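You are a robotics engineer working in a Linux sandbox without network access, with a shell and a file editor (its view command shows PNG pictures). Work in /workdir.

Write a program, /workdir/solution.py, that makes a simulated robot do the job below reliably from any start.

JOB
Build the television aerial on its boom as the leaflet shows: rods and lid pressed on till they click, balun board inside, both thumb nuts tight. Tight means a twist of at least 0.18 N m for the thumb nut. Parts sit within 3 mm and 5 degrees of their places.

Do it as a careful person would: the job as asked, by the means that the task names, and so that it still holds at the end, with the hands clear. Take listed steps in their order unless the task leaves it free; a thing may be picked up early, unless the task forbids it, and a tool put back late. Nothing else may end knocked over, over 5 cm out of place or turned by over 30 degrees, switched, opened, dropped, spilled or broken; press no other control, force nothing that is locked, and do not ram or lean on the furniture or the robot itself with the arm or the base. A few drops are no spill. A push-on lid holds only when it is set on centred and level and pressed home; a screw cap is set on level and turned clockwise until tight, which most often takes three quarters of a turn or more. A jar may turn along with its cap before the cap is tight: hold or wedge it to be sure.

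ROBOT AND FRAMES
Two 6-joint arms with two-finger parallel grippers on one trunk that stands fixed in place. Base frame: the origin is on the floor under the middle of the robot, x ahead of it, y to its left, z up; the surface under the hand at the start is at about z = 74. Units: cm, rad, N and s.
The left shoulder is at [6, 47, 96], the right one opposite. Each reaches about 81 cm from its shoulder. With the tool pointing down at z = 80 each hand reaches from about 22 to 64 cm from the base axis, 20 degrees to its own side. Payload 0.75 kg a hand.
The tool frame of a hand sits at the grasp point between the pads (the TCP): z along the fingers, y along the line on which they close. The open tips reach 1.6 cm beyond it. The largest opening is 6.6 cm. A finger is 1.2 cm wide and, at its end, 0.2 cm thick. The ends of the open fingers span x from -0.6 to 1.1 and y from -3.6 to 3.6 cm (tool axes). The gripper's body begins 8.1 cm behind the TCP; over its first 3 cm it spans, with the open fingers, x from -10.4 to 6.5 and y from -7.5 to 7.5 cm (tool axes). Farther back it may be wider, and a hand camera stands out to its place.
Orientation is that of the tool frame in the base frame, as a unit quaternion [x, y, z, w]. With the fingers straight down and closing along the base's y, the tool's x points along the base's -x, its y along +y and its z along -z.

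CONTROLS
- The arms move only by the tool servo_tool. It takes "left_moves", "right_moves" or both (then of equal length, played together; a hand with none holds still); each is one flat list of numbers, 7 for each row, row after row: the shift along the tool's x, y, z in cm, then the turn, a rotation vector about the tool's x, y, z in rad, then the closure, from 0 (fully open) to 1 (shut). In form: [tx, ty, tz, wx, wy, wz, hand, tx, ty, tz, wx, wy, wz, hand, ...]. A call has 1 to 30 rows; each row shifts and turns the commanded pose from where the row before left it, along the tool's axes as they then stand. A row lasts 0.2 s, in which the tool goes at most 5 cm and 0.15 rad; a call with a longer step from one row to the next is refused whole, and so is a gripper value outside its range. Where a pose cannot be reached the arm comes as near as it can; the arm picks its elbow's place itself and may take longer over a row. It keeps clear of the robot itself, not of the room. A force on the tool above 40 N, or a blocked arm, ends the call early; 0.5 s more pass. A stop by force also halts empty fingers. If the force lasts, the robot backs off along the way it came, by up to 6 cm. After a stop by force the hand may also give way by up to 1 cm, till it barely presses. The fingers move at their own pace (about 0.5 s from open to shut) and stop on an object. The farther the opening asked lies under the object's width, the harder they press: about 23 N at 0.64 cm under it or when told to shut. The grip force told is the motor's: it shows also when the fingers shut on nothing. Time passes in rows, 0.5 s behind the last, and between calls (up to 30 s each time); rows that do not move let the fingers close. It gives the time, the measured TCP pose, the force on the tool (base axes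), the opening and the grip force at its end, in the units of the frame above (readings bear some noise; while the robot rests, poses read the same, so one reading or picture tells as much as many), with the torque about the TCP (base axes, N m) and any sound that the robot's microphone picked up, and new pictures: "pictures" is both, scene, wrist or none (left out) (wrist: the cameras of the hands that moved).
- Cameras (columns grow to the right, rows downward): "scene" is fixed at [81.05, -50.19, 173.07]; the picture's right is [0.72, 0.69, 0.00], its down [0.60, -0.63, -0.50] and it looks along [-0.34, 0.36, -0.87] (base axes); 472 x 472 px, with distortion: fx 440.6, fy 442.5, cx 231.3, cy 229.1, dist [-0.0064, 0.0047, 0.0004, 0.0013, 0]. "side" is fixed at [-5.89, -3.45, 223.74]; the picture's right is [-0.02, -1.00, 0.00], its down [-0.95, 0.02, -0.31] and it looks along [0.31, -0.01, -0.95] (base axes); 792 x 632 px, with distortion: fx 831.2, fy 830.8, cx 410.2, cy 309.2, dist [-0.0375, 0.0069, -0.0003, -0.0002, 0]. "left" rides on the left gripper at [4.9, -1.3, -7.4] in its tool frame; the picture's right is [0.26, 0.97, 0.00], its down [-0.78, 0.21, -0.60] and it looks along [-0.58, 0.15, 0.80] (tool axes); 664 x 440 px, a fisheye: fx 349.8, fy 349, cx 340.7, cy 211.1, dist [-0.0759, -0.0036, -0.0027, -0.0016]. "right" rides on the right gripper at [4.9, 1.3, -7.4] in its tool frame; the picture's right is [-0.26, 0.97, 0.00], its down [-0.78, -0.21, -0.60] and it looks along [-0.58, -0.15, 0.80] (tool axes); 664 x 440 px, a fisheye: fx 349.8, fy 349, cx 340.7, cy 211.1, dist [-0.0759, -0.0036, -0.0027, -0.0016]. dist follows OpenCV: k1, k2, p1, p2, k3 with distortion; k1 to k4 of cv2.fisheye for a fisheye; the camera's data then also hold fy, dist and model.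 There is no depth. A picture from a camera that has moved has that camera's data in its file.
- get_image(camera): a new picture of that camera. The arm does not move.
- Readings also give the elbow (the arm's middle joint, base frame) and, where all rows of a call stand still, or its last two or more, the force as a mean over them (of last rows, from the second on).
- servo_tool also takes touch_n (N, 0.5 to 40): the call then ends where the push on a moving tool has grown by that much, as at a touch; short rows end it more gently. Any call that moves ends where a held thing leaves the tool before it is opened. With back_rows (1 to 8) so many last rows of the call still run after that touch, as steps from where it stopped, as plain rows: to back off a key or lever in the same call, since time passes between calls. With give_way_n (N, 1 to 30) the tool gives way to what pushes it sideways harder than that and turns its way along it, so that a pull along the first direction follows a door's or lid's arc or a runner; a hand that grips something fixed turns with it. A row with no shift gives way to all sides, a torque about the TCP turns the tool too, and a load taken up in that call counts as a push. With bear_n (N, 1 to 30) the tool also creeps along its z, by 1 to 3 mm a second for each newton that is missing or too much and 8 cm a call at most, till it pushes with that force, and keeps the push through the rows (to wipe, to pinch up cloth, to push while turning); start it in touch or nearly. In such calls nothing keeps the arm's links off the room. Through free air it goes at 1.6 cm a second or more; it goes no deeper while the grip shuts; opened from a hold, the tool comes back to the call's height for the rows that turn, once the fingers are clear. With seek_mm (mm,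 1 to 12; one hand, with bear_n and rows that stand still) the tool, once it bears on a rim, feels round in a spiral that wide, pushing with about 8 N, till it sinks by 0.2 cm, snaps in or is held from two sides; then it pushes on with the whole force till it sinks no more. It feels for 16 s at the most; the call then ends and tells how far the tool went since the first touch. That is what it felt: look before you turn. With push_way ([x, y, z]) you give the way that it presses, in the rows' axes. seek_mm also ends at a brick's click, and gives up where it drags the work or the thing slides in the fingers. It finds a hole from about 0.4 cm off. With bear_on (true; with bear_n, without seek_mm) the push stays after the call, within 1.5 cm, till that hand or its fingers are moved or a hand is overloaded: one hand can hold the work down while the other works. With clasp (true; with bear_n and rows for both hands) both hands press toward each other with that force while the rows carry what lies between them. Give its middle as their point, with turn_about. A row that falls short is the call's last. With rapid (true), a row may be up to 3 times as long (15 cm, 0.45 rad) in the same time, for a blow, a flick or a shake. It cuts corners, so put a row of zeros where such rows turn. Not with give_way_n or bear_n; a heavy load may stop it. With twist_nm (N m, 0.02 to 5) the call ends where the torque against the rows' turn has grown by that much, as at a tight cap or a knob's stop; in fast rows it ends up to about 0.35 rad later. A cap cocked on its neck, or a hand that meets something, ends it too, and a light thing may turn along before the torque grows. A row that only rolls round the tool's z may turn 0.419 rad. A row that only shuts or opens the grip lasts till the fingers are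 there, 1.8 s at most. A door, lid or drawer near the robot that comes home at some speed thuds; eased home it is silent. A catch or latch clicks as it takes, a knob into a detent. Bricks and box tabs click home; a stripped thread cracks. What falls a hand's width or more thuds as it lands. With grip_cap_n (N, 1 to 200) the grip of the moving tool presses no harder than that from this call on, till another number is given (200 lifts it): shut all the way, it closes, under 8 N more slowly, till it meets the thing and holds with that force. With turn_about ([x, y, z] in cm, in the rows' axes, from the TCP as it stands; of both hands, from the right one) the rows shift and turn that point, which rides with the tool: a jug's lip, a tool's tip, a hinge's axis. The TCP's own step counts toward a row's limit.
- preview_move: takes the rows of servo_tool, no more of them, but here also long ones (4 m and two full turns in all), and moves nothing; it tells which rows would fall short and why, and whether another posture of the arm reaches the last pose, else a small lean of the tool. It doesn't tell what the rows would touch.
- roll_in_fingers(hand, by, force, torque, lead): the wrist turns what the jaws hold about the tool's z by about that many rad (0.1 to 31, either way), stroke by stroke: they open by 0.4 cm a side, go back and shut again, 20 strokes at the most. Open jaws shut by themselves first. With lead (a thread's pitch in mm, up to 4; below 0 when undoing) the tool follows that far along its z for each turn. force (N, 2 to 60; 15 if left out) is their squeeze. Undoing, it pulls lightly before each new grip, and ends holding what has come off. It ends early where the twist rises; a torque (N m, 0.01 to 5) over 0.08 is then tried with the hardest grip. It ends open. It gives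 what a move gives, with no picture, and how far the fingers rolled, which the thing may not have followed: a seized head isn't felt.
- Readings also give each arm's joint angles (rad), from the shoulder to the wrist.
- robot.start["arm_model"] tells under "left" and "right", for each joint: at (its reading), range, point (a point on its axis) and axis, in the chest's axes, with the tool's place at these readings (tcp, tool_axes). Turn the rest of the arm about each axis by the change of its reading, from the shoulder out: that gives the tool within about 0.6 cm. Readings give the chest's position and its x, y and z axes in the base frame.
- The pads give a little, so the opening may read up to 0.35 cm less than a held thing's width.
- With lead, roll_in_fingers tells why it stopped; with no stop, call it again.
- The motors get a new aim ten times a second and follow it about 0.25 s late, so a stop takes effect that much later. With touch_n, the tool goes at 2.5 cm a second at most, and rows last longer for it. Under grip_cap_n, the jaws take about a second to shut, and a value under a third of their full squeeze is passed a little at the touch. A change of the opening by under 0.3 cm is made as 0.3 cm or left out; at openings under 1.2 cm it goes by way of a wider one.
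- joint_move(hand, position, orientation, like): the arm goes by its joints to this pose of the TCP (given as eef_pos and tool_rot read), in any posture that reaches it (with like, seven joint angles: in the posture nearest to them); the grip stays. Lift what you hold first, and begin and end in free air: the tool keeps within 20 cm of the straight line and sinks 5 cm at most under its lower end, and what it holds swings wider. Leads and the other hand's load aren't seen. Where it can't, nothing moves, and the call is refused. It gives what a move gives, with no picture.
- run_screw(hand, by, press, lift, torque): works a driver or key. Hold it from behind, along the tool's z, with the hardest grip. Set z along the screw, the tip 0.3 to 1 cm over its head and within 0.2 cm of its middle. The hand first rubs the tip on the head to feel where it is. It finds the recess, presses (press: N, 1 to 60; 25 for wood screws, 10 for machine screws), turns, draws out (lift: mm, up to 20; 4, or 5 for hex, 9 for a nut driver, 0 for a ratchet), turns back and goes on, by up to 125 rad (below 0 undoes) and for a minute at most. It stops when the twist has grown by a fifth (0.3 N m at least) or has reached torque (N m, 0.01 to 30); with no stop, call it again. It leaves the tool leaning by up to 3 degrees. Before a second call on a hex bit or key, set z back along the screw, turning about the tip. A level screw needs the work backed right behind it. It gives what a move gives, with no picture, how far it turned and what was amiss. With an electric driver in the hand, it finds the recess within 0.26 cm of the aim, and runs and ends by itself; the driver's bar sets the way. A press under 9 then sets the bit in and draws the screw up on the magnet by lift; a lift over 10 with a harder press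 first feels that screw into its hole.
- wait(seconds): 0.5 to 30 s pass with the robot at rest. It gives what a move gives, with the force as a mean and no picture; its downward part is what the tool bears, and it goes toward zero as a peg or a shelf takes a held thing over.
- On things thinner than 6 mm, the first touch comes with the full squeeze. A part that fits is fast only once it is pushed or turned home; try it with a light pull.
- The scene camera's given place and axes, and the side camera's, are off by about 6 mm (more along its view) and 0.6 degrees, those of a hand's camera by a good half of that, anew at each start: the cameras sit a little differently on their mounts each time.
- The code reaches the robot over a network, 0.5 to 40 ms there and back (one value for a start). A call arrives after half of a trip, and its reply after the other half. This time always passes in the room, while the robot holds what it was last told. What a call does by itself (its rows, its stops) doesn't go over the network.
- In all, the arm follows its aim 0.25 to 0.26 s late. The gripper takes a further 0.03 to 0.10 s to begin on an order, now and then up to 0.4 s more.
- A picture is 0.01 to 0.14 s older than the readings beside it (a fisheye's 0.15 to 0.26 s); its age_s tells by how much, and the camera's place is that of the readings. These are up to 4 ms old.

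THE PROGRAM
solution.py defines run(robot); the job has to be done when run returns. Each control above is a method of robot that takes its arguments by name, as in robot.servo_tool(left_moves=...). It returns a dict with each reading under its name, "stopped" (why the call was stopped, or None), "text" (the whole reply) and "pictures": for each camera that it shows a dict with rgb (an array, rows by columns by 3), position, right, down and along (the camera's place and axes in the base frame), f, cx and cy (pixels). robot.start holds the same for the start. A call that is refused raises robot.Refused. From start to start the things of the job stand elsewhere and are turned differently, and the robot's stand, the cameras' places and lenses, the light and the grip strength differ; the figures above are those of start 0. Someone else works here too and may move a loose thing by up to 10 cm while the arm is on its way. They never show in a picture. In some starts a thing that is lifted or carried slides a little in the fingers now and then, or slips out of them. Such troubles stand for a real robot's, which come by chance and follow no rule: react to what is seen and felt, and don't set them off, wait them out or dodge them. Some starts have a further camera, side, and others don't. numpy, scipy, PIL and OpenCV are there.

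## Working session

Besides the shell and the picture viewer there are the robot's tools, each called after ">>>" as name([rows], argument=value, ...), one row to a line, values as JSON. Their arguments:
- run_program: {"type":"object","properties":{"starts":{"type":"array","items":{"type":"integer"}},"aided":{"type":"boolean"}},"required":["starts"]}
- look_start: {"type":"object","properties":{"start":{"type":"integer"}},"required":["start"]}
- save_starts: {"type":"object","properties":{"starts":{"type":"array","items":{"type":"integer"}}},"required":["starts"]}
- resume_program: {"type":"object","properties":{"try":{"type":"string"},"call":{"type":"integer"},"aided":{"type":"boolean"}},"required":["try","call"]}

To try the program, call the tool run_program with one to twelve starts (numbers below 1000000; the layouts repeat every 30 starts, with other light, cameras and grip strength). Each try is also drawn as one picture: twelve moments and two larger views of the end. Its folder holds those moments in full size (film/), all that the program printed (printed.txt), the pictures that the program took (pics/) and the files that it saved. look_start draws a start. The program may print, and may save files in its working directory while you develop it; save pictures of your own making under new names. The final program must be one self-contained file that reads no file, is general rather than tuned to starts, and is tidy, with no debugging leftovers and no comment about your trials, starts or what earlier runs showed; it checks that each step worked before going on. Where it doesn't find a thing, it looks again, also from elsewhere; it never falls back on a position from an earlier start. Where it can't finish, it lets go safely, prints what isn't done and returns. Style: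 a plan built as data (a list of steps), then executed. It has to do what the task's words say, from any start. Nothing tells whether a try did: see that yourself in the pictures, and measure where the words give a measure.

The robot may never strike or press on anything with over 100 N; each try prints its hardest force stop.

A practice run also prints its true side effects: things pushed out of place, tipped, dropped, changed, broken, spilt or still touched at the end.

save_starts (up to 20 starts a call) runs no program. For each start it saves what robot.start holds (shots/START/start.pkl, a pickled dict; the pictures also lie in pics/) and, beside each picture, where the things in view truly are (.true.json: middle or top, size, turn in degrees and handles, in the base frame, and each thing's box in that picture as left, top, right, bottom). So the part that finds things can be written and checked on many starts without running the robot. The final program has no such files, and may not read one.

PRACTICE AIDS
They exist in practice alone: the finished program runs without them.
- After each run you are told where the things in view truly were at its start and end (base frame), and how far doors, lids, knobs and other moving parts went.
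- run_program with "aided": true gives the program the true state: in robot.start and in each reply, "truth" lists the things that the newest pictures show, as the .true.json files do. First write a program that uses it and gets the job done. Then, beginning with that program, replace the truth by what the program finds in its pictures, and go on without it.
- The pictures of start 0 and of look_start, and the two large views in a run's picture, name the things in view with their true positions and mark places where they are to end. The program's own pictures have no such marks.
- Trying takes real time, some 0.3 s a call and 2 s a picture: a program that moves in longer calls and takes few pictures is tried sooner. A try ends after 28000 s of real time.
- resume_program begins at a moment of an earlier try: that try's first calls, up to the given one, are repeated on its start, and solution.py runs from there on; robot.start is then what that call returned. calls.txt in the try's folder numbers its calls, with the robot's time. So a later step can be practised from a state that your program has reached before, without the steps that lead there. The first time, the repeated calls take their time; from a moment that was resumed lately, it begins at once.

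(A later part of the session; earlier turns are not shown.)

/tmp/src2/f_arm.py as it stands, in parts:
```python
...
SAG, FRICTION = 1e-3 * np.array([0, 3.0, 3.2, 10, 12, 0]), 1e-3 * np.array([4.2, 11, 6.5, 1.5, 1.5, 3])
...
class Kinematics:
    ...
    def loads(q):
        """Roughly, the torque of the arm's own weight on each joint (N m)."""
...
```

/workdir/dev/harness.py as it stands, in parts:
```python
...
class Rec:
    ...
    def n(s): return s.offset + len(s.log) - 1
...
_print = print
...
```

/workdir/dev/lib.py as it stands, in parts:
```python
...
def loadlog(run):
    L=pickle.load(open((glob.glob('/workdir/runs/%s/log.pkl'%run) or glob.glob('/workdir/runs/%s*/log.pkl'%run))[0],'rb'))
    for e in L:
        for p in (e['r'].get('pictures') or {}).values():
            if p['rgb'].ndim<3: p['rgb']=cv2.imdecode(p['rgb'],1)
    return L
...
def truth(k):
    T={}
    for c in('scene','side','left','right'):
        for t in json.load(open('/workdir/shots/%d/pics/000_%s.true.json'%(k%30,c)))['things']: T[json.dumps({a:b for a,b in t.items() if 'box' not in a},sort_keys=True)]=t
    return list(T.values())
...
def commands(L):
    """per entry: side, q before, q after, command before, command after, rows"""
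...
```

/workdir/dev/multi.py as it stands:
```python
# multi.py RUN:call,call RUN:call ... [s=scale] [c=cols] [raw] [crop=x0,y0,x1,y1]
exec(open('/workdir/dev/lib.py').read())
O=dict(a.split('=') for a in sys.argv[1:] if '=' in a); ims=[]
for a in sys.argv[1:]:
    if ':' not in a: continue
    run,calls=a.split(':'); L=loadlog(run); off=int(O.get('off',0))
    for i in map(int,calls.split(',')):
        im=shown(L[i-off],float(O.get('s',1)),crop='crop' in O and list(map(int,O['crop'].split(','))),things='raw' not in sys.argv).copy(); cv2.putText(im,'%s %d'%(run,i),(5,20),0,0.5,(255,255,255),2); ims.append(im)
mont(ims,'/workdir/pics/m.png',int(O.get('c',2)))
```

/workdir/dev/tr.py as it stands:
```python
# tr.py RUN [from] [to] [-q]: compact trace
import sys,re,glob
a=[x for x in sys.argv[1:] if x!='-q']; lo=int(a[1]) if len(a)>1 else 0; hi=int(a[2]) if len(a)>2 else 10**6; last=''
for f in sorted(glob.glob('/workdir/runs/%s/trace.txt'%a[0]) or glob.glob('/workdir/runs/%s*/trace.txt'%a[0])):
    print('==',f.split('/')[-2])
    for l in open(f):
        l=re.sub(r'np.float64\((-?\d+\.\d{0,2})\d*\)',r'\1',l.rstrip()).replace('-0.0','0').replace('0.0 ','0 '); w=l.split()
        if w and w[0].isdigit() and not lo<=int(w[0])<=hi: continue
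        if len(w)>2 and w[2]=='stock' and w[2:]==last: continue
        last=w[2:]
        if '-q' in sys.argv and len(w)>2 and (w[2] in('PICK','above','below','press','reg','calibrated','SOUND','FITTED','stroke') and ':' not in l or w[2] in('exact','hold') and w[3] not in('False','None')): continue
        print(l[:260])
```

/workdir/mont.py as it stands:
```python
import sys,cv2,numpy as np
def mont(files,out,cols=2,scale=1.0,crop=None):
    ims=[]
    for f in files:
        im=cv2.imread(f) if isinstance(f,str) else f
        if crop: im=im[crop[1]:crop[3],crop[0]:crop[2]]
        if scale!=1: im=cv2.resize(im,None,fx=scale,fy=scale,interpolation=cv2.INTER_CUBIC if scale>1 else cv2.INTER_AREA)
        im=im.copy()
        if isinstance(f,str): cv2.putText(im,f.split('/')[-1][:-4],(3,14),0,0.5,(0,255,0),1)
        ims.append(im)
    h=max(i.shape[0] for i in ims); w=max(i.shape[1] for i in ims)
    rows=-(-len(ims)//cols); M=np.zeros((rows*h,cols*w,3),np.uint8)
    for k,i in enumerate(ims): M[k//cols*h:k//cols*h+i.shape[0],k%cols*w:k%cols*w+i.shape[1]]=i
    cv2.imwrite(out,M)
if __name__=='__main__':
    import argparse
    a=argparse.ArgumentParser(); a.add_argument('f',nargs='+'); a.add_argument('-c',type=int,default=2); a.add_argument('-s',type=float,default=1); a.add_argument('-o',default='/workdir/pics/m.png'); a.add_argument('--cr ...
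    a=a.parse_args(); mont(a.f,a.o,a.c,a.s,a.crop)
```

```bash
cd /workdir && export OMP_NUM_THREADS=1 && python3 dev/tr.py 019_start2 | cut -c1-150 | grep -v "exact\| reg " | head -230
```

```text
== 019_start2
18 40 calibrated left 1445 6 [ 0.45 -0.31 01] [09 06 -0.34  0.74  0.36  1.34]
33 82 calibrated right 1310 6 [ 0.1  -0.51  0.06] [ 0.46  0.47  0.01 -1.91 -0.69 -3.5 ]
34 89 stock 13
38 109 stock 14
38 109 PICK long rod left at [64. 21.] lean 22 19 w 2.6 to [36. 26. 76.]
51 140   hold [0.7 0.1 -0.3|0.1 0.4 -0.4] sup 0.81 fill 0.82 n 197 w 2.51
54 145 PICK long rod left at [56. 18.] lean 10 10 w 2.6 to [33. 35. 76.]
63 172   hold [-3.8 0.2 0.8|0.5 -0.3 -1.1] sup 0.84 fill 0.72 n 156 w 2.54
66 176 PICK short rod left at [33. 14.] lean 39 49 w 2.6 to [34. -4. 75.]
73 198   hold [0.2 0 0.1|0.6 1.4 0.3] sup 0.92 fill 0.90 n 106 w 2.51
78 203 PICK short rod left at [35. -4.] lean 9 9 w 1.8 to [46. 14. 82.]
88 220   hold [-0.6 0.1 0.2|0 -0.4 0] sup 0.89 fill 0.94 n 134 w 1.7
96 228   hold [-0.2 0 0.2|0 -0.3 0.0] sup 0.87 fill 0.95 n 133 w 1.7
99 230 above [0.1 0.1 16.3|0 0.1 0.2]
100 232 below [0.3 1.9 10.8|0.3 -0.2 0.3] [-0.8 -0.2  5.1]
101 235 felt [1.2 0.7 8.8|0.3 -0.3 -0.1] [ 5.  -4.2 -1. ]
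103 238 press 6 [-0.5 0.2 0.4|-0.2 0.1 0.1] [-1.09, 1.22, 4.21]
104 240 SOUND heard snap
104 240 press 14 [0 0.8 -0.9|-0.1 -0.1 0.0] [-0.6, 0.25, 17.51]
108 245 FITTED [-0.3 0.3 -0.5|0 1.0 0.3] (0.90, 130.23, 0.95)
108 245 PICK short rod right at [ 31. -12.] lean 49 39 w 2.6 to [35. 12. 75.]
116 267   hold [0.4 0.1 -0.1|0.1 1.3 -0.1] sup 0.91 fill 0.84 n 166 w 2.51
121 272 PICK short rod left at [35. 13.] lean 0 0 w 1.8 to [46. 18. 82.]
132 299   hold [-0.2 0 0.6|0 -0.4 -0.1] sup 0.90 fill 0.94 n 134 w 1.7
138 304 above [0.2 0.1 15.2|0.1 0.1 0]
139 305 below [1.6 1.1 11.5|0.4 -0.4 0.0] [-1.5  0.4  4. ]
140 309 felt [1.5 0.4 7.2|0.1 -0.1 -0.2] [ 4.4 -2.9 -1.5]
142 312 press 6 [0.1 -0.3 1.3|-0.2 0.1 0] [0.16, -0.5, 4.41]
143 313 SOUND heard snap
143 313 press 14 [0.5 0.1 -0.3|-0.2 0.1 0.0] [-2.16, 1.52, 16.63]
147 318 FITTED [0.3 -0.1 -0.3|-0.2 -0.6 0.1] (0.90, 128.95, 0.95)
147 318 PICK short rod right at [ 50. -45.] lean 0 0 w 2.6 to [ 36. -11.  76.]
158 342   hold [-1.1 0.1 0.5|0.1 -0.7 -0.2] sup 0.82 fill 0.83 n 147 w 2.51
163 348 PICK short rod left at [ 36. -11.] lean 49 39 w 2.6 to [35. 12. 75.]
176 374   hold [-0.2 0 -0.9|-0.1 0.5 0.2] sup 0.93 fill 0.90 n 160 w 2.51
179 379 PICK short rod left at [35. 12.] lean 0 0 w 1.8 to [46. 23. 82.]
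186 396   hold [0 0 0.9|-0.1 -0.5 -0.4] sup 0.92 fill 0.93 n 135 w 1.7
190 400 above [-0.1 0.3 16.2|0.1 -0.1 -0.3]
191 401 below [2.7 0.3 7.9|0.1 -0.1 -0.3] [-0.8  0.6  1. ]
193 404 press 6 [2.3 0.9 6.6|0.3 -0.3 -0.2] [-0.85, -0.54, 10.95]
194 405 press 14 [2.3 0.9 6.6|0.3 -0.3 -0.2] [-0.54, -0.24, 16.15]
195 407 press 20 [2.3 1.0 6.6|0.4 -0.3 -0.2] [-0.58, -0.16, 22.4]
196 408 press 27 [2.3 1.0 6.6|0.4 -0.3 -0.2] [-0.49, 01, 27.37]
197 409 press 34 [2.3 1.1 6.5|0.4 -0.3 -0.2] [-0.4, -0.13, 31.94]
198 411 press on the four short rods: the short rod does not click
199 412   hold [-0.2 0 0.0|0 -0.3 0.1] sup 0.92 fill 0.91 n 135 w 1.7
201 418   hold [-0.2 0.1 0.2|0 0.3 0.2] sup 1.00 fill 0.93 n 135 w 1.7
206 424 PICK short rod left at [57. 26.] lean 0 0 w 1.8 to [46. 28. 82.]
214 443   hold [0.2 0.1 0.8|-0.4 0.1 -0.1] sup 0.88 fill 0.93 n 135 w 1.7
220 448 above [1.2 0.8 17.5|0.1 -0.1 -0.3]
221 449 below [0.6 0.7 8.0|0.2 -0.2 -0.1] [ 0.3 -0.7  0.6]
223 452 press 6 [-0.3 0.5 0.9|0 -0.1 0.0] [-2.41, 1.32, 10.52]
224 453 SOUND heard snap
224 453 press 14 [-0.1 0.9 -0.1|0.1 -0.1 0.0] [-0.92, 0.96, 16.94]
228 459 FITTED [-0.1 0.4 -0.3|0.2 0.5 0] (0.97, 127.06, 0.93)
228 459 PICK short rod right at [34.  2.] lean 10 10 w 2.6 to [ 36. -11.  76.]
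236 477   hold [-1.2 0 0.3|0.1 0.1 0.1] sup 0.79 fill 0.75 n 157 w 2.51
239 481 PICK short rod left at [ 36. -11.] lean 49 39 w 2.6 to [33. 14. 75.]
252 508   hold [0.1 0 -0.5|-0.1 0.9 0.3] sup 0.86 fill 0.86 n 160 w 2.51
257 514 PICK short rod left at [33. 14.] lean 9 9 w 1.8 to [46. 23. 82.]
269 537   hold [-0.6 0 0.7|0.1 0.4 0] sup 0.94 fill 0.94 n 134 w 1.7
275 542 above [1.2 0.1 15.7|0.2 0.1 0]
276 544 below [1.9 0.4 7.4|-0.1 -0.1 -0.2] [-0.4 -1.3  5.2]
278 547 press 6 [1.9 0.7 7.9|0.2 -0.5 -0.3] [-0.84, 0.16, 11.58]
279 548 press 14 [1.8 0.6 7.3|0.1 -0.5 -0.2] [02, 0.45, 17.9]
280 549 press 20 [1.7 0.5 7.3|0.1 -0.4 -0.2] [-0.78, 0.86, 22.85]
281 551 press 27 [1.7 0.5 7.2|0.1 -0.4 -0.2] [-1.38, 0.67, 28.88]
282 552 press 34 [2.0 1.0 6.7|0.2 -0.5 -0.2] [-1.04, 0.92, 32.72]
283 554 press on the four short rods: the short rod does not click
284 554   hold [-0.2 0.1 -0.1|-0.1 0.2 0.0] sup 0.96 fill 0.95 n 135 w 1.7
286 559   hold [-0.1 0 0.1|0 0.1 -0.1] sup 0.92 fill 0.94 n 135 w 1.7
289 563 PICK short rod left at [34. 10.] lean 19 19 w 1.8 to [46. 23. 82.]
300 579   hold [0.1 0.1 0.7|-0.1 0.2 0.1] sup 0.85 fill 0.92 n 132 w 1.7
306 584 above [0.6 -0.2 16.1|-0.1 -0.1 -0.2]
307 586 below [0.6 0.7 5.4|-0.2 0 0.1] [ 0.  -0.8  1.6]
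309 588 press 6 [0.3 1.2 0.1|0.1 0 -0.2] [-3.49, 2.04, 14.93]
310 589 SOUND heard snap
310 589 press 14 [-0.2 0.9 -0.6|0.2 0.1 -0.2] [-2.84, 1.84, 20.01]
314 594 FITTED [-0.3 0.5 -0.5|0.2 0.6 0] (0.89, 127.43, 0.92)
314 594 PICK long rod right at [ 55. -39.] lean 9 9 w 1.8 to [46. -5. 82.]
325 612   hold [-0.1 0 0.1|0.1 -0.6 -0.1] sup 0.88 fill 0.94 n 139 w 1.7
331 617 above [0.3 -0.6 14.4|-0.2 -0.2 0.1]
332 619 below [0.3 0.1 5.7|0.1 0 0.4] [3.6 0.8 2.4]
334 621 press 6 [0.5 0.4 0.5|0.2 0.1 0.3] [-1.49, -1.53, 10.89]
335 622 SOUND heard snap
335 622 press 14 [1.3 0.6 -0.5|0.1 0 0.2] [-4.21, -3.92, 18.26]
339 627 FITTED [0.9 0.1 -0.4|0.4 -0.8 0.1] (0.88, 137.25, 0.96)
339 627 PICK long rod left at [36. 26.] lean 49 39 w 2.6 to [33. 11. 75.]
351 652   hold [0.6 0.1 -0.2|-0.1 1.0 0.1] sup 0.82 fill 0.59 n 176 w 2.51
356 658 PICK long rod left at [33. 11.] lean 0 0 w 1.8 to [46.  9. 82.]
364 676   hold [0.2 0.1 0.6|-0.2 -0.4 -0.3] sup 0.87 fill 0.96 n 142 w 1.7
370 682 above [-0.2 -0.7 16.1|0 0.1 0.1]
371 683 below [1.2 1.7 12.1|0.2 -0.2 0] [-1.3  0.   4.6]
372 687 felt [3.0 0.3 7.1|0.3 -0.3 -0.2] [ 6.  -5.5 -0.3]
374 690 press 6 [2.8 0.2 6.1|0.2 -0.2 -0.2] [-3.8, 2.69, 7.05]
375 691 press 14 [2.8 0.2 6.0|0.2 -0.2 -0.2] [0.06, 0.23, 16.57]
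376 693 press 20 [2.7 0.1 6.0|0.3 -0.3 -0.2] [-1.0, 0.53, 21.47]
377 694 press 27 [2.4 0.4 5.9|0.2 -0.4 -0.2] [-0.23, 0.4, 27.0]
378 695 press 34 [2.6 0.7 6.0|0.2 -0.4 -0.2] [-4.57, 4.55, 29.52]
379 697 press on the four long rods: the long rod does not click
380 698   hold [-0.2 0 0.1|-0.1 -0.4 0.1] sup 0.84 fill 0.97 n 142 w 1.7
382 705   hold [-0.2 0.1 0.2|0 0.1 0] sup 0.97 fill 0.99 n 142 w 1.7
387 711 PICK long rod left at [35.  8.] lean 9 9 w 1.8 to [46.  5. 82.]
395 725   hold [0 0.1 0.4|-0.2 -0.1 0.1] sup 0.88 fill 0.98 n 142 w 1.7
400 730 above [-0.1 0.6 16.1|0.1 0 0.2]
401 731 below [2.1 -0.2 9.5|0.2 -0.3 -0.1] [ 1.2 -0.6  0.3]
403 734 press 6 [2.2 0.3 6.4|0.4 -0.4 -0.2] [-1.23, 1.06, 9.01]
404 735 press 14 [2.1 0.2 6.2|0.4 -0.4 -0.3] [0.83, -0.89, 15.34]
405 737 press 20 [2.3 0.4 6.2|0.4 -0.5 -0.3] [0.07, -0.45, 20.88]
406 738 press 27 [1.9 0.3 6.2|0.2 -0.1 -0.1] [-2.49, 2.93, 24.83]
407 739 press 34 [1.9 0.7 5.0|0.3 -0.1 -0.4] [-0.42, 0.56, 30.51]
408 741 press on the four long rods: the long rod does not click
409 742   hold [-0.3 0.1 -0.6|-0.1 -0.8 -0.1] sup 0.91 fill 0.97 n 143 w 1.7
411 749   hold [0 0 -0.2|-0.1 -0.1 -0.1] sup 0.92 fill 0.98 n 143 w 1.7
416 755 PICK long rod right at [34.  8.] lean 30 30 w 1.8 to [46. -0. 82.]
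429 781   hold [-0.3 0 -0.1|0.1 0.3 0.0] sup 0.85 fill 0.88 n 136 w 1.7
433 784 above [0.5 0.1 16.1|-0.1 0 -0.1]
434 786 below [-0.4 0.3 8.9|0.3 0.2 0.4] [0.5 0.4 1.2]
436 789 press 6 [-2.8 0.2 7.4|0.4 0.5 0.5] [1.49, 2.29, 6.6]
437 790 press 14 [-3.0 0.6 7.5|0.6 0.5 0.6] [2.13, 3.77, 15.64]
438 791 press 20 [-2.5 0.8 7.3|0.5 0.3 0.5] [0.11, 0.11, 19.11]
439 793 press 27 [-2.4 0.8 7.3|0.5 0.3 0.5] [-0.29, -0.36, 25.14]
440 794 press 34 [-2.6 1.2 7.4|0.7 0.4 0.4] [1.31, 3.05, 31.57]
441 796 press on the four long rods: the long rod does not click
442 797   hold [-0.1 0 -0.1|0.1 0.4 0] sup 0.86 fill 0.87 n 136 w 1.7
444 803   hold [0.1 -0.1 0.1|0 0.1 0.1] sup 0.88 fill 0.82 n 137 w 1.7
447 807 PICK long rod left at [34.  8.] lean 0 0 w 1.8 to [46.  9. 82.]
457 829   hold [-0.2 0 0.7|-0.2 -0.3 0.6] sup 0.84 fill 0.94 n 141 w 1.7
461 832 above [0.4 0.1 15.7|0 -0.1 -0.2]
462 834 below [0.3 0.8 8.2|0.3 -0.2 -0.1] [ 0.8 -0.4  1. ]
464 837 press 6 [-0.2 0.2 0.8|0.1 0 -0.1] [-1.95, 2.35, 8.85]
465 838 SOUND heard snap
465 838 press 14 [-0.3 0.2 -0.6|0.1 0 -0.1] [-0.27, 1.5, 16.54]
469 844 FITTED [-0.3 0.2 -0.7|0.1 0.6 -0.1] (0.89, 134.59, 0.93)
469 844 PICK long rod left at [33. 35.] lean 30 59 w 2.6 to [34.  3. 75.]
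477 863   hold [0.4 -0.1 0.6|0.3 -0.2 -0.3] sup 0.87 fill 0.89 n 129 w 2.51
482 869 PICK long rod left at [34.  3.] lean 9 9 w 1.8 to [46.  5. 82.]
491 886   hold [-0.1 0.1 0.7|-0.4 -0.2 -0.2] sup 0.86 fill 0.89 n 135 w 1.7
497 891 above [-0.3 -0.7 14.8|0.1 -0.1 -0.4]
498 893 below [0.6 0.2 5.7|0.1 0 -0.3] [0.2 0.7 1.1]
500 895 press 6 [0.7 1.3 0|0 -0.1 -0.3] [0.34, -0.24, 12.5]
501 896 SOUND heard snap
501 896 press 14 [0.3 1.0 -0.7|0 0 0] [-4.23, 4.55, 17.8]
505 902 FITTED [0.1 0.4 -0.8|0.4 0.6 0.1] (0.85, 131.87, 0.83)
505 902 PICK long rod right at [ 60. -18.] lean 23 20 w 2.6 to [ 36. -14.  76.]
517 927   hold [-1.3 0 -0.7|-0.3 -0.5 -0.2] sup 0.86 fill 0.71 n 159 w 2.51
520 931 PICK long rod right at [ 36. -14.] lean 49 39 w 2.6 to [ 41. -39.  75.]
530 955   hold [0.1 0.1 -0.2|0 0.8 0.0] sup 0.94 fill 0.92 n 183 w 2.51
533 959 PICK long rod right at [ 41. -39.] lean 30 30 w 1.8 to [46. -0. 82.]
541 978   hold [-0.4 -0.1 0.2|0.7 0 0.1] sup 0.95 fill 0.78 n 136 w 1.7
549 985   hold [0 0 0|0.1 0 0.1] sup 0.93 fill 0.85 n 136 w 1.7
555 990 above [1.5 0.1 14.2|0 -0.4 -0.1]
556 991 below [1.0 0 3.0|-0.1 -0.4 0] [2.3 2.2 0.4]
558 994 press 6 [-0.1 0.2 0.7|0.3 0 0.3] [-0.8, 1.17, 13.61]
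559 995 SOUND heard snap
559 995 press 14 [0.9 0 0.1|0.4 -0.2 0.2] [-2.67, -3.16, 18.24]
563 999 FITTED [0 -0.3 0.5|-0.5 0.9 0.2] (0.96, 147.11, 0.78)
563 999 PICK dipole left at [51. 38.] lean 19 19 w 5.0 to [ 34. -12.  75.]
576 1028   hold [1.1 0.1 0.3|0.2 0.3 0] sup 0.90 fill 0.90 n 458 w 4.94
581 1034 PICK dipole right at [ 34. -12.] lean 0 0 w 2.6 to [ 46. -10.  82.]
591 1059   hold [0 0 -0.6|0.2 -0.4 0.5] sup 0.95 fill 0.96 n 364 w 2.57
597 1064 above [-0.2 -0.3 19.4|0 -0.1 0.1]
598 1065 below [-1.1 0.8 12.4|0.2 0.1 0.1] [0.1 0.5 1.1]
600 1068 press 2 [0.1 0.3 0.4|0.2 0.2 0] [-0.78, 0.02, 4.28]
603 1071 FITTED [-0.1 0.3 0.0|0.1 -0.7 0.0] (0.94, 403.81, 0.93)
603 1071 PICK thumb nut right at [ 26. -36.] lean 19 19 w 2.56 to [34.  9. 76.]
614 1096   hold [0.3 -0.2 1.1|0 -0.8 0] sup 0.91 fill 0.94 n 68 w 2.4
619 1102 PICK thumb nut left at [34.  9.] lean 39 50 w 2.56 to [33.  1. 75.]
632 1131   hold [0.2 -0.1 0|-0.1 0.6 -0.1] sup 0.90 fill 0.81 n 54 w 2.4
635 1135 PICK thumb nut right at [33.  1.] lean 0 0 w 2.56 to [ 47. -15.  84.]
638 1146 tighten the dipole's thumb nut: the thumb nut lies differently
638 1146 PICK thumb nut right at [33.  0.] lean 0 0 w 2.56 to [ 47. -15.  84.]
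650 1163   hold [-1.5 0.1 -0.3|0.3 0.1 0] sup 0.89 fill 0.89 n 68 w 2.46
650 1163 sweep -2.1 2.4000000000000004
656 1168 above [-0.5 1.7 15.6|0.1 0.2 -0.1]
657 1170 below [-0.9 2.6 11.4|0.7 0.4 0] [ 2.   1.4 10.9]
658 1174 felt [-2.6 1.1 11.1|0.7 0.4 0.3] [5.9 3.8 2.2]
659 1177 felt [0.2 0.9 9.8|0.3 0.4 -0.1] [5.2 3.6 1.2]
661 1180   hold [-0.1 0 0.1|0.2 0.2 0] sup 0.87 fill 0.90 n 68 w 2.46
666 1184 above [0.1 0 14.6|-0.1 0.1 -0.3]
667 1185 below [-1.0 1.2 10.6|0.2 0.2 0.1] [ 0.1 -1.2  6.4]
668 1189 felt [-0.2 0.9 9.5|0.4 0.2 0.3] [ 3.5  2.7 -0.8]
669 1192 felt [-0.1 0.2 7.2|0.2 0.2 0.2] [ 5.4  4.3 -0.3]
670 1194 press 2 [1.1 -0.1 5.7|0.1 -0.1 0.1] [-1.28, -1.5, 2.84]
671 1197 press 2 [0.3 -0.8 5.3|-0.2 -0.3 -68.2] [-3.23, -2.32, 7.68]
711 1290 STOP stopped in row 5 (right hand): the torque grew by the amount asked; the commanded pose is now the measured one
711 1290 stroke stop 36.0 0.153024302430243 [0.08 0.06 0.07 0.09 0.04 0.07 0.12 0.09 0.1 ] stopped in row 5 (right hand): the torque grew by the amoun
726 1302 twists 0.08 [0.11 0.17 0.2  0.25 0.29 0.29 0.36] 2.46
729 1305 FITTED [0.1 0.7 0.5|-1.2 0.4 -0.1] (0.83, 61.83, 0.94)
729 1305 PICK balun board left at [31. 47.] lean 18 9 w 2.6 to [33. -3. 75.]
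741 1329   hold [0.1 0.1 0|0.2 -0.2 -0.1] sup 0.96 fill 0.89 n 132 w 2.48
746 1335 PICK balun board right at [33. -3.] lean 0 0 w 2.6 to [ 46. -10.  84.]
759 1360   hold [0.3 0 -0.5|0 -0.1 0.2] sup 0.98 fill 0.92 n 134 w 2.48
765 1364 above [0.8 -0.5 12.6|-0.3 -0.1 0.2]
766 1366 below [-1.6 0.3 9.9|0.2 0.3 0.2] [0.3 0.1 9.5]
767 1370 felt [-2.6 0.4 9.9|0.5 0.3 0.1] [5.8 5.3 2.4]
768 1374 felt [-2.3 0.6 10.1|0.7 0.3 -0.1] [3.  3.1 0.6]
770 1376   hold [0.1 0.1 -0.2|0 -0.1 0.1] sup 0.95 fill 0.91 n 135 w 2.48
776 1382 above [-0.2 1.1 12.9|0 0.1 0.2]
777 1383 below [-1.4 1.8 10.3|0.7 0.6 -0.1] [ 1.1 -0.5 10. ]
778 1388 felt [-1.3 1.4 10.1|0.7 0.6 -0.2] [6.6 4.8 2.6]
779 1391 felt [-0.2 0.3 2.6|0.1 0.3 -0.2] [ 6.   5.4 -0.4]
781 1393 press 2 [-0.3 0.2 -0.1|0.2 0.1 -0.2] [-0.18, -0.45, 8.25]
784 1396 FITTED [-0.3 0.2 0.8|0.6 0.2 -0.2] (0.90, 87.99, 0.79)
784 1396 PICK lid left at [44. 48.] lean 10 0 w 5.8 to [33.  2. 75.]
795 1416   hold [0.8 0.1 -0.7|0.1 -0.2 0.2] sup 0.97 fill 0.97 n 160 w 5.7
800 1422 PICK lid right at [33.  2.] lean 0 0 w 5.8 to [ 46. -10.  84.]
810 1439 press on the lid: missed the lid
810 1439 PICK lid right at [33.  2.] lean 0 0 w 5.8 to [ 46. -10.  84.]
822 1461   hold [-0.2 0.1 0.7|-0.2 -0.1 0] sup 0.98 fill 0.97 n 168 w 5.7
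825 1464 above [-0.4 0.1 9.1|0 0 -0.1]
826 1465 below [-1.3 1.4 7.1|0.4 0.3 -0.1] [ 2.4  1.9 12.2]
827 1470 felt [-1.3 1.6 7.5|0.4 0.6 -0.2] [1.4 1.9 2. ]
828 1474 felt [-1.9 2.3 7.9|0.7 0.5 0.2] [5.4 4.2 4. ]
830 1476   hold [-0.1 0 0.1|-0.1 0.1 0.0] sup 0.98 fill 0.97 n 168 w 5.7
838 1483   hold [0 0 0|0 0.1 0.0] sup 0.99 fill 0.97 n 168 w 5.7
844 1488 above [-0.1 0.2 8.7|0.1 0.1 0.0]
845 1490 below [0.1 1.5 7.0|0.3 0.3 0] [-0.7 -0.1  9. ]
846 1494 felt [-0.6 0.2 7.4|0.5 0.4 0.2] [ 0.5  1.1 -0.4]
847 1498 felt [1.3 -0.8 1.5|-0.1 -0.3 0.1] [ 2.3  1.5 -1.9]
849 1500 press 6 [0.5 -0.1 1.2|0 -0.1 0.1] [1.13, 0.83, 8.71]
850 1501 SOUND heard snap
850 1501 press 14 [0.9 -0.2 0.6|0 -0.1 0.1] [-0.42, -0.27, 17.22]
854 1506 FITTED [0.9 -0.7 0.9|0.1 -0.3 0] (0.99, 144.92, 0.94)
854 1506 PICK reflector right at [ 50. -31.] lean 1 0 w 1.7 to [ 47. -19.  78.]
862 1520   hold [-0.1 0.4 0.1|1.5 -0.3 0.3] sup 0.72 fill 0.92 n 283 w 1.73
865 1523 above [-0.5 0.6 56.3|0.2 0.2 0.1]
866 1524 below [0.4 -0.6 48.1|0 0.3 -0.1] [-0.7  1.   0.3]
872 1530 above [-0.4 -0.8 20.8|0 -0.2 0.4]
```

```bash
cd /workdir && cat dev/plantest.py; ps aux | grep dry | head
```

```text
exec(open('/workdir/dev/lib.py').read())
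NAME={'reflector grid':REFLECTOR,'dipole':DIPOLE,'dipole lid':LID,'balun board':BALUN,'thumb nut':NUT,'short director rod':SHORT_ROD,'long director rod':LONG_ROD}
YAWS=pickle.load(open('/workdir/dev/yaws.pkl','rb')) if os.path.exists('/workdir/dev/yaws.pkl') else {}
def layout(k):
    tr=truth(k); b=[t for t in tr if 'job board' in t['name']][0]; B=shifted(turn(Z,b['yaw']*DEG),b['centre']+0.4*Z); parts=[]
    for t in tr:
        if t['name'] not in NAME: continue
        kind=NAME[t['name']]; tilt=t['tilt']; yaw=t['yaw']*DEG
        if 45<tilt<135:
            if kind is NUT: yaw+=np.pi
            elif 'rod' in kind.name: yaw=YAWS.get((k%30,tuple(t['centre'])),yaw)
            R=turn(Z,yaw)@turn(Y,np.pi/2)
        else: R=turn(Z,yaw)@turn(Y,np.pi*(tilt>135))
        c=np.array(t['centre']); T=shifted(R,c-carry(R,kind.shape.centre)); T=raised(T,max(0,-(lambda p:(p[:,2]-ground(p)).min())(carry(inv(B)@T,kind.shape.corners))))
        parts.append([kind,T,False])
    return B,parts
def steps():
    return [(SHORT_ROD,[(x,0,BOOM_TOP-1.4) for x in HOLES[:4]]),(LONG_ROD,[(x,0,BOOM_TOP-1.4) for x in HOLES[4:]]),(DIPOLE,[(12.5,0,7.4)]),(NUT,[(17,0,9.16)]),(BALUN,[(12.5,0,9.1)]),(LID,[(12.5,0,9.47)]),(REFLECTOR,[(21.4,0,3.4)]),(NUT,[(25.7,0,9.3)])]
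if __name__=='__main__':
  t=time.time(); print([(k.name,len(k.grasps),len(k.shape.cloud)) for k in KINDS],time.time()-t)
  show=lambda hops:','.join(h.arm.side[0].upper()+'%d'%round(angle((h.source@h.grasp.T)[:3,2],-Z)/DEG/10)+'%d'%round(angle((h.target@h.grasp.T)[:3,2],-Z)/DEG/10)+('m' if h.grasp.width<1 else '')+('s%d'%round(h.grasp.skew/DEG) if h.grasp.skew else '') for h in hops)
  for k in map(int,sys.argv[1:]):
    B,parts=layout(k); S=loadstart(k); arms=[Kinematics(S,s) for s in('left','right')]; out=''; t0=time.time(); n=0
    sp=lambda but=None,more=[]: Space(B,[(BOOM,B)]+[(p[0].shape,p[1]) for p in parts if p is not but]+more)
    ST=steps(); built=lambda i:[(kd.shape,B@pose(p)) for kd,ps in ST[:i] for p in ps]
    for p in sorted(parts,key=lambda p:-abs(carry(inv(B),p[1][:3,3])[1])):
        i=max(j for j,s in enumerate(ST) if s[0] is p[0]); kind=p[0]; rest=[(o[0].shape,o[1]) for o in parts if any(s[0] is o[0] for s in ST[i+1:])]
        future=Space(B,[(BOOM,B)]+built(i+(len(ST[i][1])>1))+rest); gs=Space(B,[(BOOM,B)]+built(i)); goals=[End(B@pose(g),gs) for g in ST[i][1]]
        r=plan_hops(arms,kind,[End(p[1],future)],goals,future)
        if r is not None and r.cost<11.5*len(r.hops)+3: continue
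        r2=plan_harder(arms,kind,[End(p[1],sp(p))],goals,sp(p,built(i+(len(ST[i][1])>1))))
        if r2 is None: out+=' [%s%s stuck %s]'%(kind.name[:3],p[1][:2,3].round(),r is None)
        elif len(r2.hops)>1 and (r is None or r2.cost<r.cost-3): out+=' [%s %s]'%(kind.name[:3],show(r2.hops[:1])); p[1]=r2.hops[0].target; n+=1
    out+=' %.0fs'%(time.time()-t0)
    for kind,places in ST:
        goals=[B@pose(p) for p in places]; out+=' |'+kind.name[:3]
        while goals:
            src=[p for p in parts if p[0] is kind and not p[2]]; t=time.time(); s=sp()
            r=plan_harder(arms,kind,[End(p[1],sp(p)) for p in src],[End(g,s) for g in goals],s) if src else None
            if r is None: out+=' FAIL%s'%[p[1][:2,3].round().tolist() for p in src]; break
            i,hops,_=r; n+=len(hops); out+=' '+show(hops)+('(%.0fs)'%(time.time()-t) if time.time()-t>2 else '')
            src[i][1:]=hops[-1].target,True; goals=[g for g in goals if gap(g,hops[-1].target)[0]>0.1]
    print(k,'hops',n,'%.0fs'%(time.time()-t0),out,flush=True)
agent     5661  0.0  0.1   5260  4172 ?        SN   13:16   0:00 sh -c for k in 15 20 21 22 23 24 25 26 28 29 9 19 0 1 2 3 4 5 6 7 8 11 12 13 14 17 18 27; do python3 dev/dry.py $k; done
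agent     6276  0.0  0.0   4320  2648 ?        S    14:13   0:00 grep dry
```

```bash
cd /workdir && export OMP_NUM_THREADS=1 && pkill -f "for k in 15 20"; pkill -f dev/dry.py; cat > /tmp/w.py <<'E'
exec(open('/workdir/dev/lib.py').read())
for run in ['019_start2','019_start10','019_start16']:
    L=loadlog(run); C={c['i']:c for c in commands(L)}
    for i,e in enumerate(L):
        s=[n['say'] for n in e['notes'] if 'say' in n]
        if s and s[0].startswith('below') and i in C:
            c=C[i]; K=c['K']; sag=SAG*K.loads(c['q']); f=lambda v:' '.join('%5.1f'%(1e3*x) for x in v[:5])
            a=[n['say'] for n in L[i-1]['notes'] if 'say' in n]
            _print(run[-2:],i,c['side'][0],'dq',f(c['q']-c['q0']),'| lag0',f(c['q0']-c['c0']-sag),'| lag',f(c['q']-c['c']-sag),a[0].split('|')[0][6:] if a else '',s[0].split('|')[0][6:])
E
python3 /tmp/w.py
```

```text
t2 100 l dq  -1.3   5.8   9.1  -2.5 -21.9 | lag0   4.3  14.3   0.2   2.9  -0.1 | lag   3.0 -17.9 -10.5   0.4   3.7 [0.1 0.1 16.3 [0.3 1.9 10.8
t2 139 l dq  -0.5   3.7   8.0   4.4 -19.6 | lag0  -6.5  11.1  -2.6   0.2  -4.5 | lag   4.6 -19.1  -6.0   1.7   0.3 [0.2 0.1 15.2 [1.6 1.1 11.5
t2 191 l dq   6.0  15.7   3.6  -1.4 -20.9 | lag0  -9.6  10.8  -4.3   3.1  -3.4 | lag  -4.6 -10.0 -11.3   2.1   1.4 [-0.1 0.3 16.2 [2.7 0.3 7.9
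t2 221 l dq  -1.1  10.4  17.6  -0.0 -32.5 | lag0   4.9  17.3  -4.4   3.1   7.1 | lag   4.8 -10.3  -8.9   3.1  -0.8 [1.2 0.8 17.5 [0.6 0.7 8.0
t2 276 l dq  -2.6  14.7   2.9   6.1 -13.9 | lag0   8.3  15.6  -5.6   2.9  -1.7 | lag   8.5  -7.7 -14.3   1.4   5.0 [1.2 0.1 15.7 [1.9 0.4 7.4
t2 307 l dq  -0.1  23.3   3.5 -10.4 -21.9 | lag0   3.3  13.5  -8.7  10.3  -5.2 | lag   3.1  -3.8 -15.6  10.2   3.3 [0.6 -0.2 16.1 [0.6 0.7 5.4
t2 332 r dq  -0.1   2.2  25.8  -1.2 -33.6 | lag0  -6.9  16.3  10.0   2.0  -4.4 | lag  -7.0 -16.7   1.0   2.1  -8.4 [0.3 -0.6 14.4 [0.3 0.1 5.7
t2 371 l dq  -1.3   9.3  -2.3   3.0 -12.6 | lag0   7.7   9.3   8.2   0.6  -3.0 | lag   7.4 -12.7 -13.0   3.6  10.1 [-0.2 -0.7 16.1 [1.2 1.7 12.1
t2 401 l dq   2.9   5.5  13.3   1.3 -24.5 | lag0  -4.9   9.5   6.9  -1.8  -3.8 | lag  -2.0 -16.1  -7.8  -0.5  -2.6 [-0.1 0.6 16.1 [2.1 -0.2 9.5
t2 434 r dq  -0.0   2.8  20.8  -9.8 -28.3 | lag0  -7.0 -16.0  11.3   2.9  -1.0 | lag  -7.8 -22.7   4.4  -1.7 -10.7 [0.5 0.1 16.1 [-0.4 0.3 8.9
t2 462 l dq  -0.3   4.2  19.1  -2.9 -26.2 | lag0   5.6 -17.2  11.1   1.2  -3.8 | lag   5.3 -20.4  -1.9   1.2  -5.9 [0.4 0.1 15.7 [0.3 0.8 8.2
t2 498 l dq   0.5  15.9  -0.3  -2.2 -13.7 | lag0  -4.3 -21.4  26.1  -0.2 -14.6 | lag  -3.8 -16.4  -2.0  -2.4  -4.4 [-0.3 -0.7 14.8 [0.6 0.2 5.7
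t2 556 r dq  -1.0  14.0  11.4  -2.0 -24.1 | lag0  -4.4  18.9 -11.8  -0.5  -0.6 | lag  -5.4  -7.5 -10.9  -2.5  -0.1 [1.5 0.1 14.2 [1.0 0.0 3.0
t2 598 r dq  -0.5   9.6   6.5   0.8 -22.1 | lag0  -5.6 -10.4   9.6  -3.0  -5.1 | lag   3.7 -10.3  -8.9  -2.2   0.3 [-0.2 -0.3 19.4 [-1.1 0.8 12.4
t2 657 r dq   1.2  -3.2  19.6  -4.8 -28.9 | lag0   2.6  18.8   2.9   3.6  -0.3 | lag  -7.3 -20.2  -8.8  -0.7  -4.4 [-0.5 1.7 15.6 [-0.9 2.6 11.4
t2 667 r dq   2.6   6.1   3.8  -3.6 -14.2 | lag0   3.4  16.5  10.3   2.7  -6.0 | lag  -6.4 -13.0 -15.8   1.9   8.0 [0.1 0.0 14.6 [-1.0 1.2 10.6
t2 766 r dq   2.9  -0.2   9.0  -1.7 -20.9 | lag0  -9.9 -12.4  -9.3   5.2   7.0 | lag  -8.0 -19.9 -16.8   4.3  10.3 [0.8 -0.5 12.6 [-1.6 0.3 9.9
t2 777 r dq   0.9  -5.9  21.0  -1.6 -29.3 | lag0   2.1 -13.2   2.9   0.7   3.0 | lag  -8.2 -24.6 -13.4  -0.9   2.4 [-0.2 1.1 12.9 [-1.4 1.8 10.3
t2 826 r dq   0.1  -3.0  12.7   0.2 -19.7 | lag0  -6.4 -10.8   1.0  -1.9   6.6 | lag  -6.3 -18.9 -16.1  -1.7  10.7 [-0.4 0.1 9.1 [-1.3 1.4 7.1
t2 845 r dq  -1.6   0.9   4.1   0.1  -8.9 | lag0   2.7   9.6   2.1  -0.8  -5.4 | lag   1.1 -26.3  -9.9  -0.7   6.7 [-0.1 0.2 8.7 [0.1 1.5 7.0
t2 866 r dq  -2.3   2.1  24.0   4.3 -24.0 | lag0   4.0   8.8  10.8  -2.3  -4.0 | lag   1.7 -19.9   1.6   1.9  -3.1 [-0.5 0.6 56.3 [0.4 -0.6 48.1
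t2 873 r dq  -2.2  -1.0  17.2   6.4 -25.2 | lag0  -5.2  11.0  11.9  -2.1  -0.5 | lag   4.3 -23.2  -4.6   1.4   1.2 [-0.4 -0.8 20.8 [-1.9 0.1 16.6
t2 881 r dq  -1.6  -1.7  28.6   1.3 -32.3 | lag0   2.7  13.0  -7.8  -2.3   2.2 | lag   1.1 -18.3  -0.4  -1.0  -4.7 [-0.2 0.2 55.8 [0.6 0.6 48.1
t2 886 r dq  -3.9   2.5  20.2   3.8 -24.8 | lag0   2.8  14.2  -9.5  -1.8  -0.5 | lag  -1.1 -19.1  -2.8   2.0  -1.5 [0.2 -0.3 20.6 [1.3 -0.2 13.5
t2 922 r dq  -0.6   0.3  11.8  -2.3 -22.1 | lag0  -8.2  11.8   4.8   3.3   5.0 | lag   4.0 -21.5  -9.4   0.9   6.1 [-0.4 -0.2 14.4 [-0.2 0.7 10.5
10 79 l dq   0.1   9.5  16.4   1.6 -24.4 | lag0   4.4 -13.2   8.2  -3.5  -6.3 | lag   4.5 -16.0  -2.7  -2.0  -3.7 [0.5 0.8 17.0 [0.3 -0.1 7.2
10 132 l dq   4.5  12.5   3.5   0.0 -16.1 | lag0  -8.0 -13.3   8.4   0.3  -3.2 | lag  -4.9 -11.3 -10.7   0.3   7.2 [-0.9 0.6 15.8 [1.3 0.2 8.7
10 189 l dq  -2.7  19.4   2.4   0.4 -17.2 | lag0  -9.6   6.8  -3.9  -1.0  -2.7 | lag  -0.7 -12.3  -8.1   3.5   4.2 [0.8 -0.6 17.1 [-0.5 0.3 7.6
10 239 l dq  -0.3  11.4   9.0   2.0 -21.5 | lag0  -5.2 -12.7   7.3  -5.3  -0.7 | lag  -5.5 -12.4 -10.2  -3.7   3.7 [-0.1 0.5 15.7 [0.5 0.2 8.0
10 266 l dq  -2.4  13.1  12.1   5.9 -19.4 | lag0   3.9  10.8  -4.0  -2.2   1.0 | lag   1.5 -16.8  -4.7  -0.0   3.4 [-1.0 0.5 16.1 [-1.2 -0.2 5.1
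10 306 r dq  -1.3   6.9   9.5  -3.0 -18.1 | lag0  -5.1  16.8  -9.3   0.5   0.9 | lag   3.9 -11.0 -13.1   1.8   3.5 [-0.2 -0.8 14.2 [0.0 0.2 7.9
10 354 r dq  -0.0   8.0  11.7  -4.8 -17.0 | lag0  -4.9  16.0   2.6   1.3   0.9 | lag  -5.6 -11.3  -4.6   2.3   4.1 [0.7 0.3 15.0 [0.9 -0.5 6.6
10 411 l dq  -0.1   9.4  14.9  -2.0 -22.7 | lag0   3.3 -21.2  14.8  -1.5  -4.6 | lag  -8.3 -19.4  -3.6   1.3  -2.6 [-0.1 0.5 15.6 [-0.5 1.0 6.5
10 454 r dq   0.6  11.8   8.5  -2.7 -16.8 | lag0   5.0 -12.4   6.7   1.1  -3.0 | lag  -4.2 -11.1 -14.1   1.4   5.2 [-0.7 0.7 20.7 [-0.2 -0.1 12.2
10 532 r dq  -0.2   9.1   5.5  -1.2 -11.9 | lag0   4.3  11.9   6.1   0.6  -1.3 | lag   4.1 -15.4 -18.1  -0.7   8.3 [-0.4 0.6 16.1 [-0.2 1.0 9.4
10 622 r dq  -0.1   3.1  17.9   0.0 -23.1 | lag0   5.7 -16.9  -3.7  -6.1  -1.9 | lag   6.2 -20.9  -0.2  -7.0  -2.6 [0.1 0.2 12.4 [-0.1 0.5 5.9
10 665 r dq  -0.7   5.2  15.1   4.0 -22.0 | lag0   5.6 -14.4   7.0  -1.9  -1.0 | lag   4.9 -15.7 -12.5   2.1   4.8 [0.0 0.7 9.2 [-0.7 0.4 1.6
10 687 r dq   0.1   2.1  24.9  -6.7 -29.9 | lag0   3.0  16.0 -10.0   3.4   5.7 | lag  -6.5 -15.9  -4.9   0.3   1.3 [-0.1 -0.9 55.2 [1.7 0.1 46.2
10 693 r dq  -0.1   4.4  20.7   2.2 -29.0 | lag0  -3.8  13.5  -4.9  -0.2  -0.5 | lag  -4.0 -17.7   1.8  -1.0  -6.8 [0.1 0.6 21.2 [-1.1 0.2 13.2
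10 744 r dq  -2.3   8.1  15.8   4.0 -25.8 | lag0  -2.5  13.7 -13.6  -3.1   5.7 | lag   4.1 -13.4 -10.1  -2.7   3.4 [0.3 -0.2 14.6 [0.8 -0.5 6.3
16 106 l dq   1.2   7.1  16.4   0.1 -25.2 | lag0  -5.0  11.6  -8.2  -2.6   2.3 | lag  -3.8 -16.0  -4.1  -3.6  -0.1 [-0.3 0.4 16.1 [0.0 -0.4 8.2
16 149 l dq   4.0  14.2   7.9  -3.1 -20.3 | lag0  -5.5 -15.8  -1.3   1.7  -5.3 | lag  -2.0 -14.9  -1.3  -1.4  -4.8 [0.4 0.5 15.8 [1.3 0.3 6.9
16 204 l dq   2.5   6.5  19.2  -6.7 -27.7 | lag0  -5.6 -14.5  11.9   4.7  -6.7 | lag  -3.7 -19.2   3.4  -1.5  -8.6 [0.1 0.1 15.9 [-0.1 -0.3 7.4
16 268 l dq  -0.8  12.0  15.2   3.1 -23.8 | lag0   7.7 -20.2   9.3  -2.4  -3.6 | lag   7.5 -19.5   2.0  -2.7  -3.7 [0.1 0.6 15.9 [-0.7 -0.4 5.7
16 296 r dq   2.5   8.4  15.6  -4.0 -26.3 | lag0   3.2  13.6 -16.7  -0.8  13.7 | lag  -6.9 -12.3 -17.8   1.0  11.4 [1.8 -0.2 15.9 [0.4 -0.6 7.1
16 337 l dq  -1.2   1.5  20.7  -3.9 -26.9 | lag0   6.6 -13.7   7.9  -0.4   0.4 | lag   7.0 -17.5  -3.3  -4.3   0.1 [0.8 -1.1 15.8 [-0.7 0.6 8.9
16 393 r dq   1.4   6.7  12.7 -10.7 -19.7 | lag0   4.9  14.4  -7.0   3.2   6.7 | lag  -3.4 -16.8  -8.7  -1.7   6.9 [1.2 0.2 14.1 [0.6 0.4 7.2
```

```bash
cd /workdir && export OMP_NUM_THREADS=1 && cat > /tmp/w.py <<'E'
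exec(open('/workdir/dev/lib.py').read())
L=loadlog('019_start2')
for i in range(800,813):
    e=L[i]; r=e['r']; _print(i,e['call'],r['right_eef_pos'],r['right_width'],r['right_ft_force'],r.get('stopped'),[(k,v) for n in e['notes'] for k,v in n.items() if k in('say','settle')])
E
python3 /tmp/w.py; python3 dev/tr.py 019_start16 0 130 | cut -c1-150
```

```text
800 servo_tool [29.15, -46.12, 104.71] 3.4 [1.3, 0.2, 0.1] None [('say', 'PICK lid right at [33.  2.] lean 0 0 w 5.8 to [ 46. -10.  84.]')]
801 servo_tool [29.14, -46.12, 104.71] 3.4 [1.4, 0.6, 0.0] None []
802 servo_tool [33.26, 2.41, 82.32] 6.59 [0.8, 0.8, 1.5] None []
803 servo_tool [33.26, 2.41, 82.3] 6.59 [1.3, 0.7, 1.0] None [('say', '  exact True [-0.1 -0.5 -1.2|-0.1 0.5 0.3] sup 1.00 fill 0.98 n 122')]
804 servo_tool [33.19, 2.14, 79.71] 6.59 [-1.1, -0.3, 0.8] None [('settle', (0, array([-0.01,  0.01, -0.14, -0.  , -0.  ,  0.  ])))]
805 servo_tool [33.24, 2.21, 77.83] 6.59 [-0.4, 0.1, 1.4] None []
806 servo_tool [33.24, 2.2, 77.81] 6.59 [-1.0, 0.1, 1.3] None []
807 servo_tool [33.26, 2.22, 77.71] 6.59 [0.1, 1.5, 0.7] None []
808 servo_tool [32.99, 1.8, 77.07] 6.59 [-0.9, -1.9, 1.2] None [('settle', (3, array([ 0.13, -0.34,  0.46,  0.01,  0.01,  0.  ])))]
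809 servo_tool [33.08, 1.84, 77.08] 6.59 [0.3, 0.6, 1.0] None []
810 servo_tool [33.1, 1.92, 79.3] 6.59 [-0.1, -0.8, -2.6] None [('say', 'press on the lid: missed the lid'), ('say', 'PICK lid right at [33.  2.] lean 0 0 w 5.8 to [ 46. -10.  84.]')]
811 servo_tool [32.81, 2.24, 86.31] 6.59 [1.1, 0.9, 1.0] None []
812 servo_tool [32.66, 1.96, 82.14] 6.59 [-0.7, -1.0, 1.3] None []
== 019_start16
18 39 calibrated left 1025 6 [-2.33  3.31 06] [ 0.85 -0.24  0.2  -3.81 -0.81 -3.42]
33 78 calibrated right 1712 6 [-2.34  3.29  0.17] [ 0.16  0.71  0.11 -0.41 -0.85  2.48]
34 85 stock 12
57 159 stock 14
57 159 PICK long rod left at [65. 29.] lean 25 29 w 0.8 to [30. 40. 76.]
59 177   exact False [0 0 0.0|0 0 0.0] sup 0.48 fill 0.54 n 100
59 177 press on the four short rods: the long rod is not where it lay
63 186 stock 14
63 186 PICK long rod left at [65. 29.] lean 18 19 w 0.8 to [30. 40. 76.]
65 201   exact True [-23.4 8.6 18.7|114.7 -2.2 136.4] sup 0.62 fill 0.65 n 88
65 201 press on the four short rods: the long rod lies differently
65 201 PICK long rod left at [51.  3.] lean 30 29 w 0.8 to [30. 40. 76.]
67 236   exact True [0.5 0.2 0.3|-0.5 -0.4 -0.4] sup 0.93 fill 0.95 n 96
77 251   hold [1.8 0.2 1.5|0.2 0.9 -0.7] sup 0.77 fill 0.74 n 110 w 0.66
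80 255 PICK short rod right at [ 27. -37.] lean 42 49 w 2.6 to [37.  4. 75.]
83 289   exact True [1.5 -0.6 0|-0.7 -1.1 -0.1] sup 0.87 fill 0.81 n 139
88 300   hold [0.2 0.1 1.2|0 0.1 -0.2] sup 0.86 fill 0.85 n 118 w 2.51
92 306 PICK short rod left at [37.  4.] lean 9 9 w 1.8 to [44. 32. 82.]
95 316   exact True [-0.1 0.8 0.1|0 0.2 0.6] sup 0.81 fill 0.94 n 126
102 327   hold [-0.8 0.1 0.7|0 0.2 0.0] sup 0.93 fill 0.91 n 135 w 1.68
105 329 above [-0.3 0.4 16.1|0 0.1 -0.1]
106 331 below [0 -0.4 8.2|0.2 0 -0.3] [-0.2  0.6  1.4]
108 334 press 6 [-0.3 0.1 1.4|0.1 -0.1 0] [1.54, -0.56, 10.75]
109 335 SOUND heard snap
109 335 press 14 [0 0 0.3|0.2 -0.2 0.1] [2.97, -1.38, 17.34]
113 339 FITTED [-0.4 0.3 -0.3|0.1 1.0 0.0] (0.96, 134.98, 0.93)
113 339 PICK short rod left at [24.  4.] lean 29 59 w 2.6 to [32. 15. 75.]
115 346   exact True [3.5 1.2 3.0|1.2 -14.8 0.8] sup 0.88 fill 0.84 n 142
115 346 press on the four short rods: the short rod lies differently
115 346 PICK short rod left at [24.  4.] lean 34 39 w 2.6 to [32. 18. 75.]
117 354   exact False [0 0 0.0|0 0 0.0] sup 0.36 fill 0.81 n 138
117 354 press on the four short rods: the short rod is not where it lay
121 364 stock 14
121 364 PICK short rod left at [24.  4.] lean 35 39 w 2.6 to [32. 18. 75.]
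124 375   exact True [1.0 -4.7 -1.6|-10.1 -2.7 -5.0] sup 0.82 fill 0.76 n 142
```

```bash
cd /workdir && export OMP_NUM_THREADS=1 && python3 dev/multi.py 019_start16:59,65,115,117 s=1.3 && python3 - <<'E'
exec(open('/workdir/dev/lib.py').read())
for t in truth(16):
    if 'rod' in t['name'] or 'board' in t['name']: _print(t['name'],t['centre'],t['yaw'],t['tilt'],t['size'])
E
```

```text
balun board [50.8, 47.1, 75.9] 129.0 0 [3.5, 4.3, 2.2]
short director rod [28.3, 26.0, 75.6] 166.0 125 [1.8, 12.5, 3.1]
short director rod [27.6, 0.8, 75.3] 180.0 73 [1.8, 12.5, 3.1]
short director rod [38.7, -15.1, 75.7] 179.0 90 [1.8, 12.5, 3.1]
short director rod [29.9, -40.9, 75.7] -35.0 90 [1.8, 12.5, 3.1]
long director rod [67.0, 27.2, 75.0] -6.0 90 [1.8, 14.8, 3.1]
long director rod [54.1, 0.2, 75.7] 9.0 90 [1.8, 14.8, 3.1]
long director rod [59.9, -20.1, 75.7] 10.0 90 [1.8, 14.8, 3.1]
long director rod [54.0, -38.0, 76.3] 90.0 0 [1.8, 14.8, 3.1]
blue job board [46.0, 2.5, 74.4] -90.0 0 [90.0, 34.0, 0.8]
```

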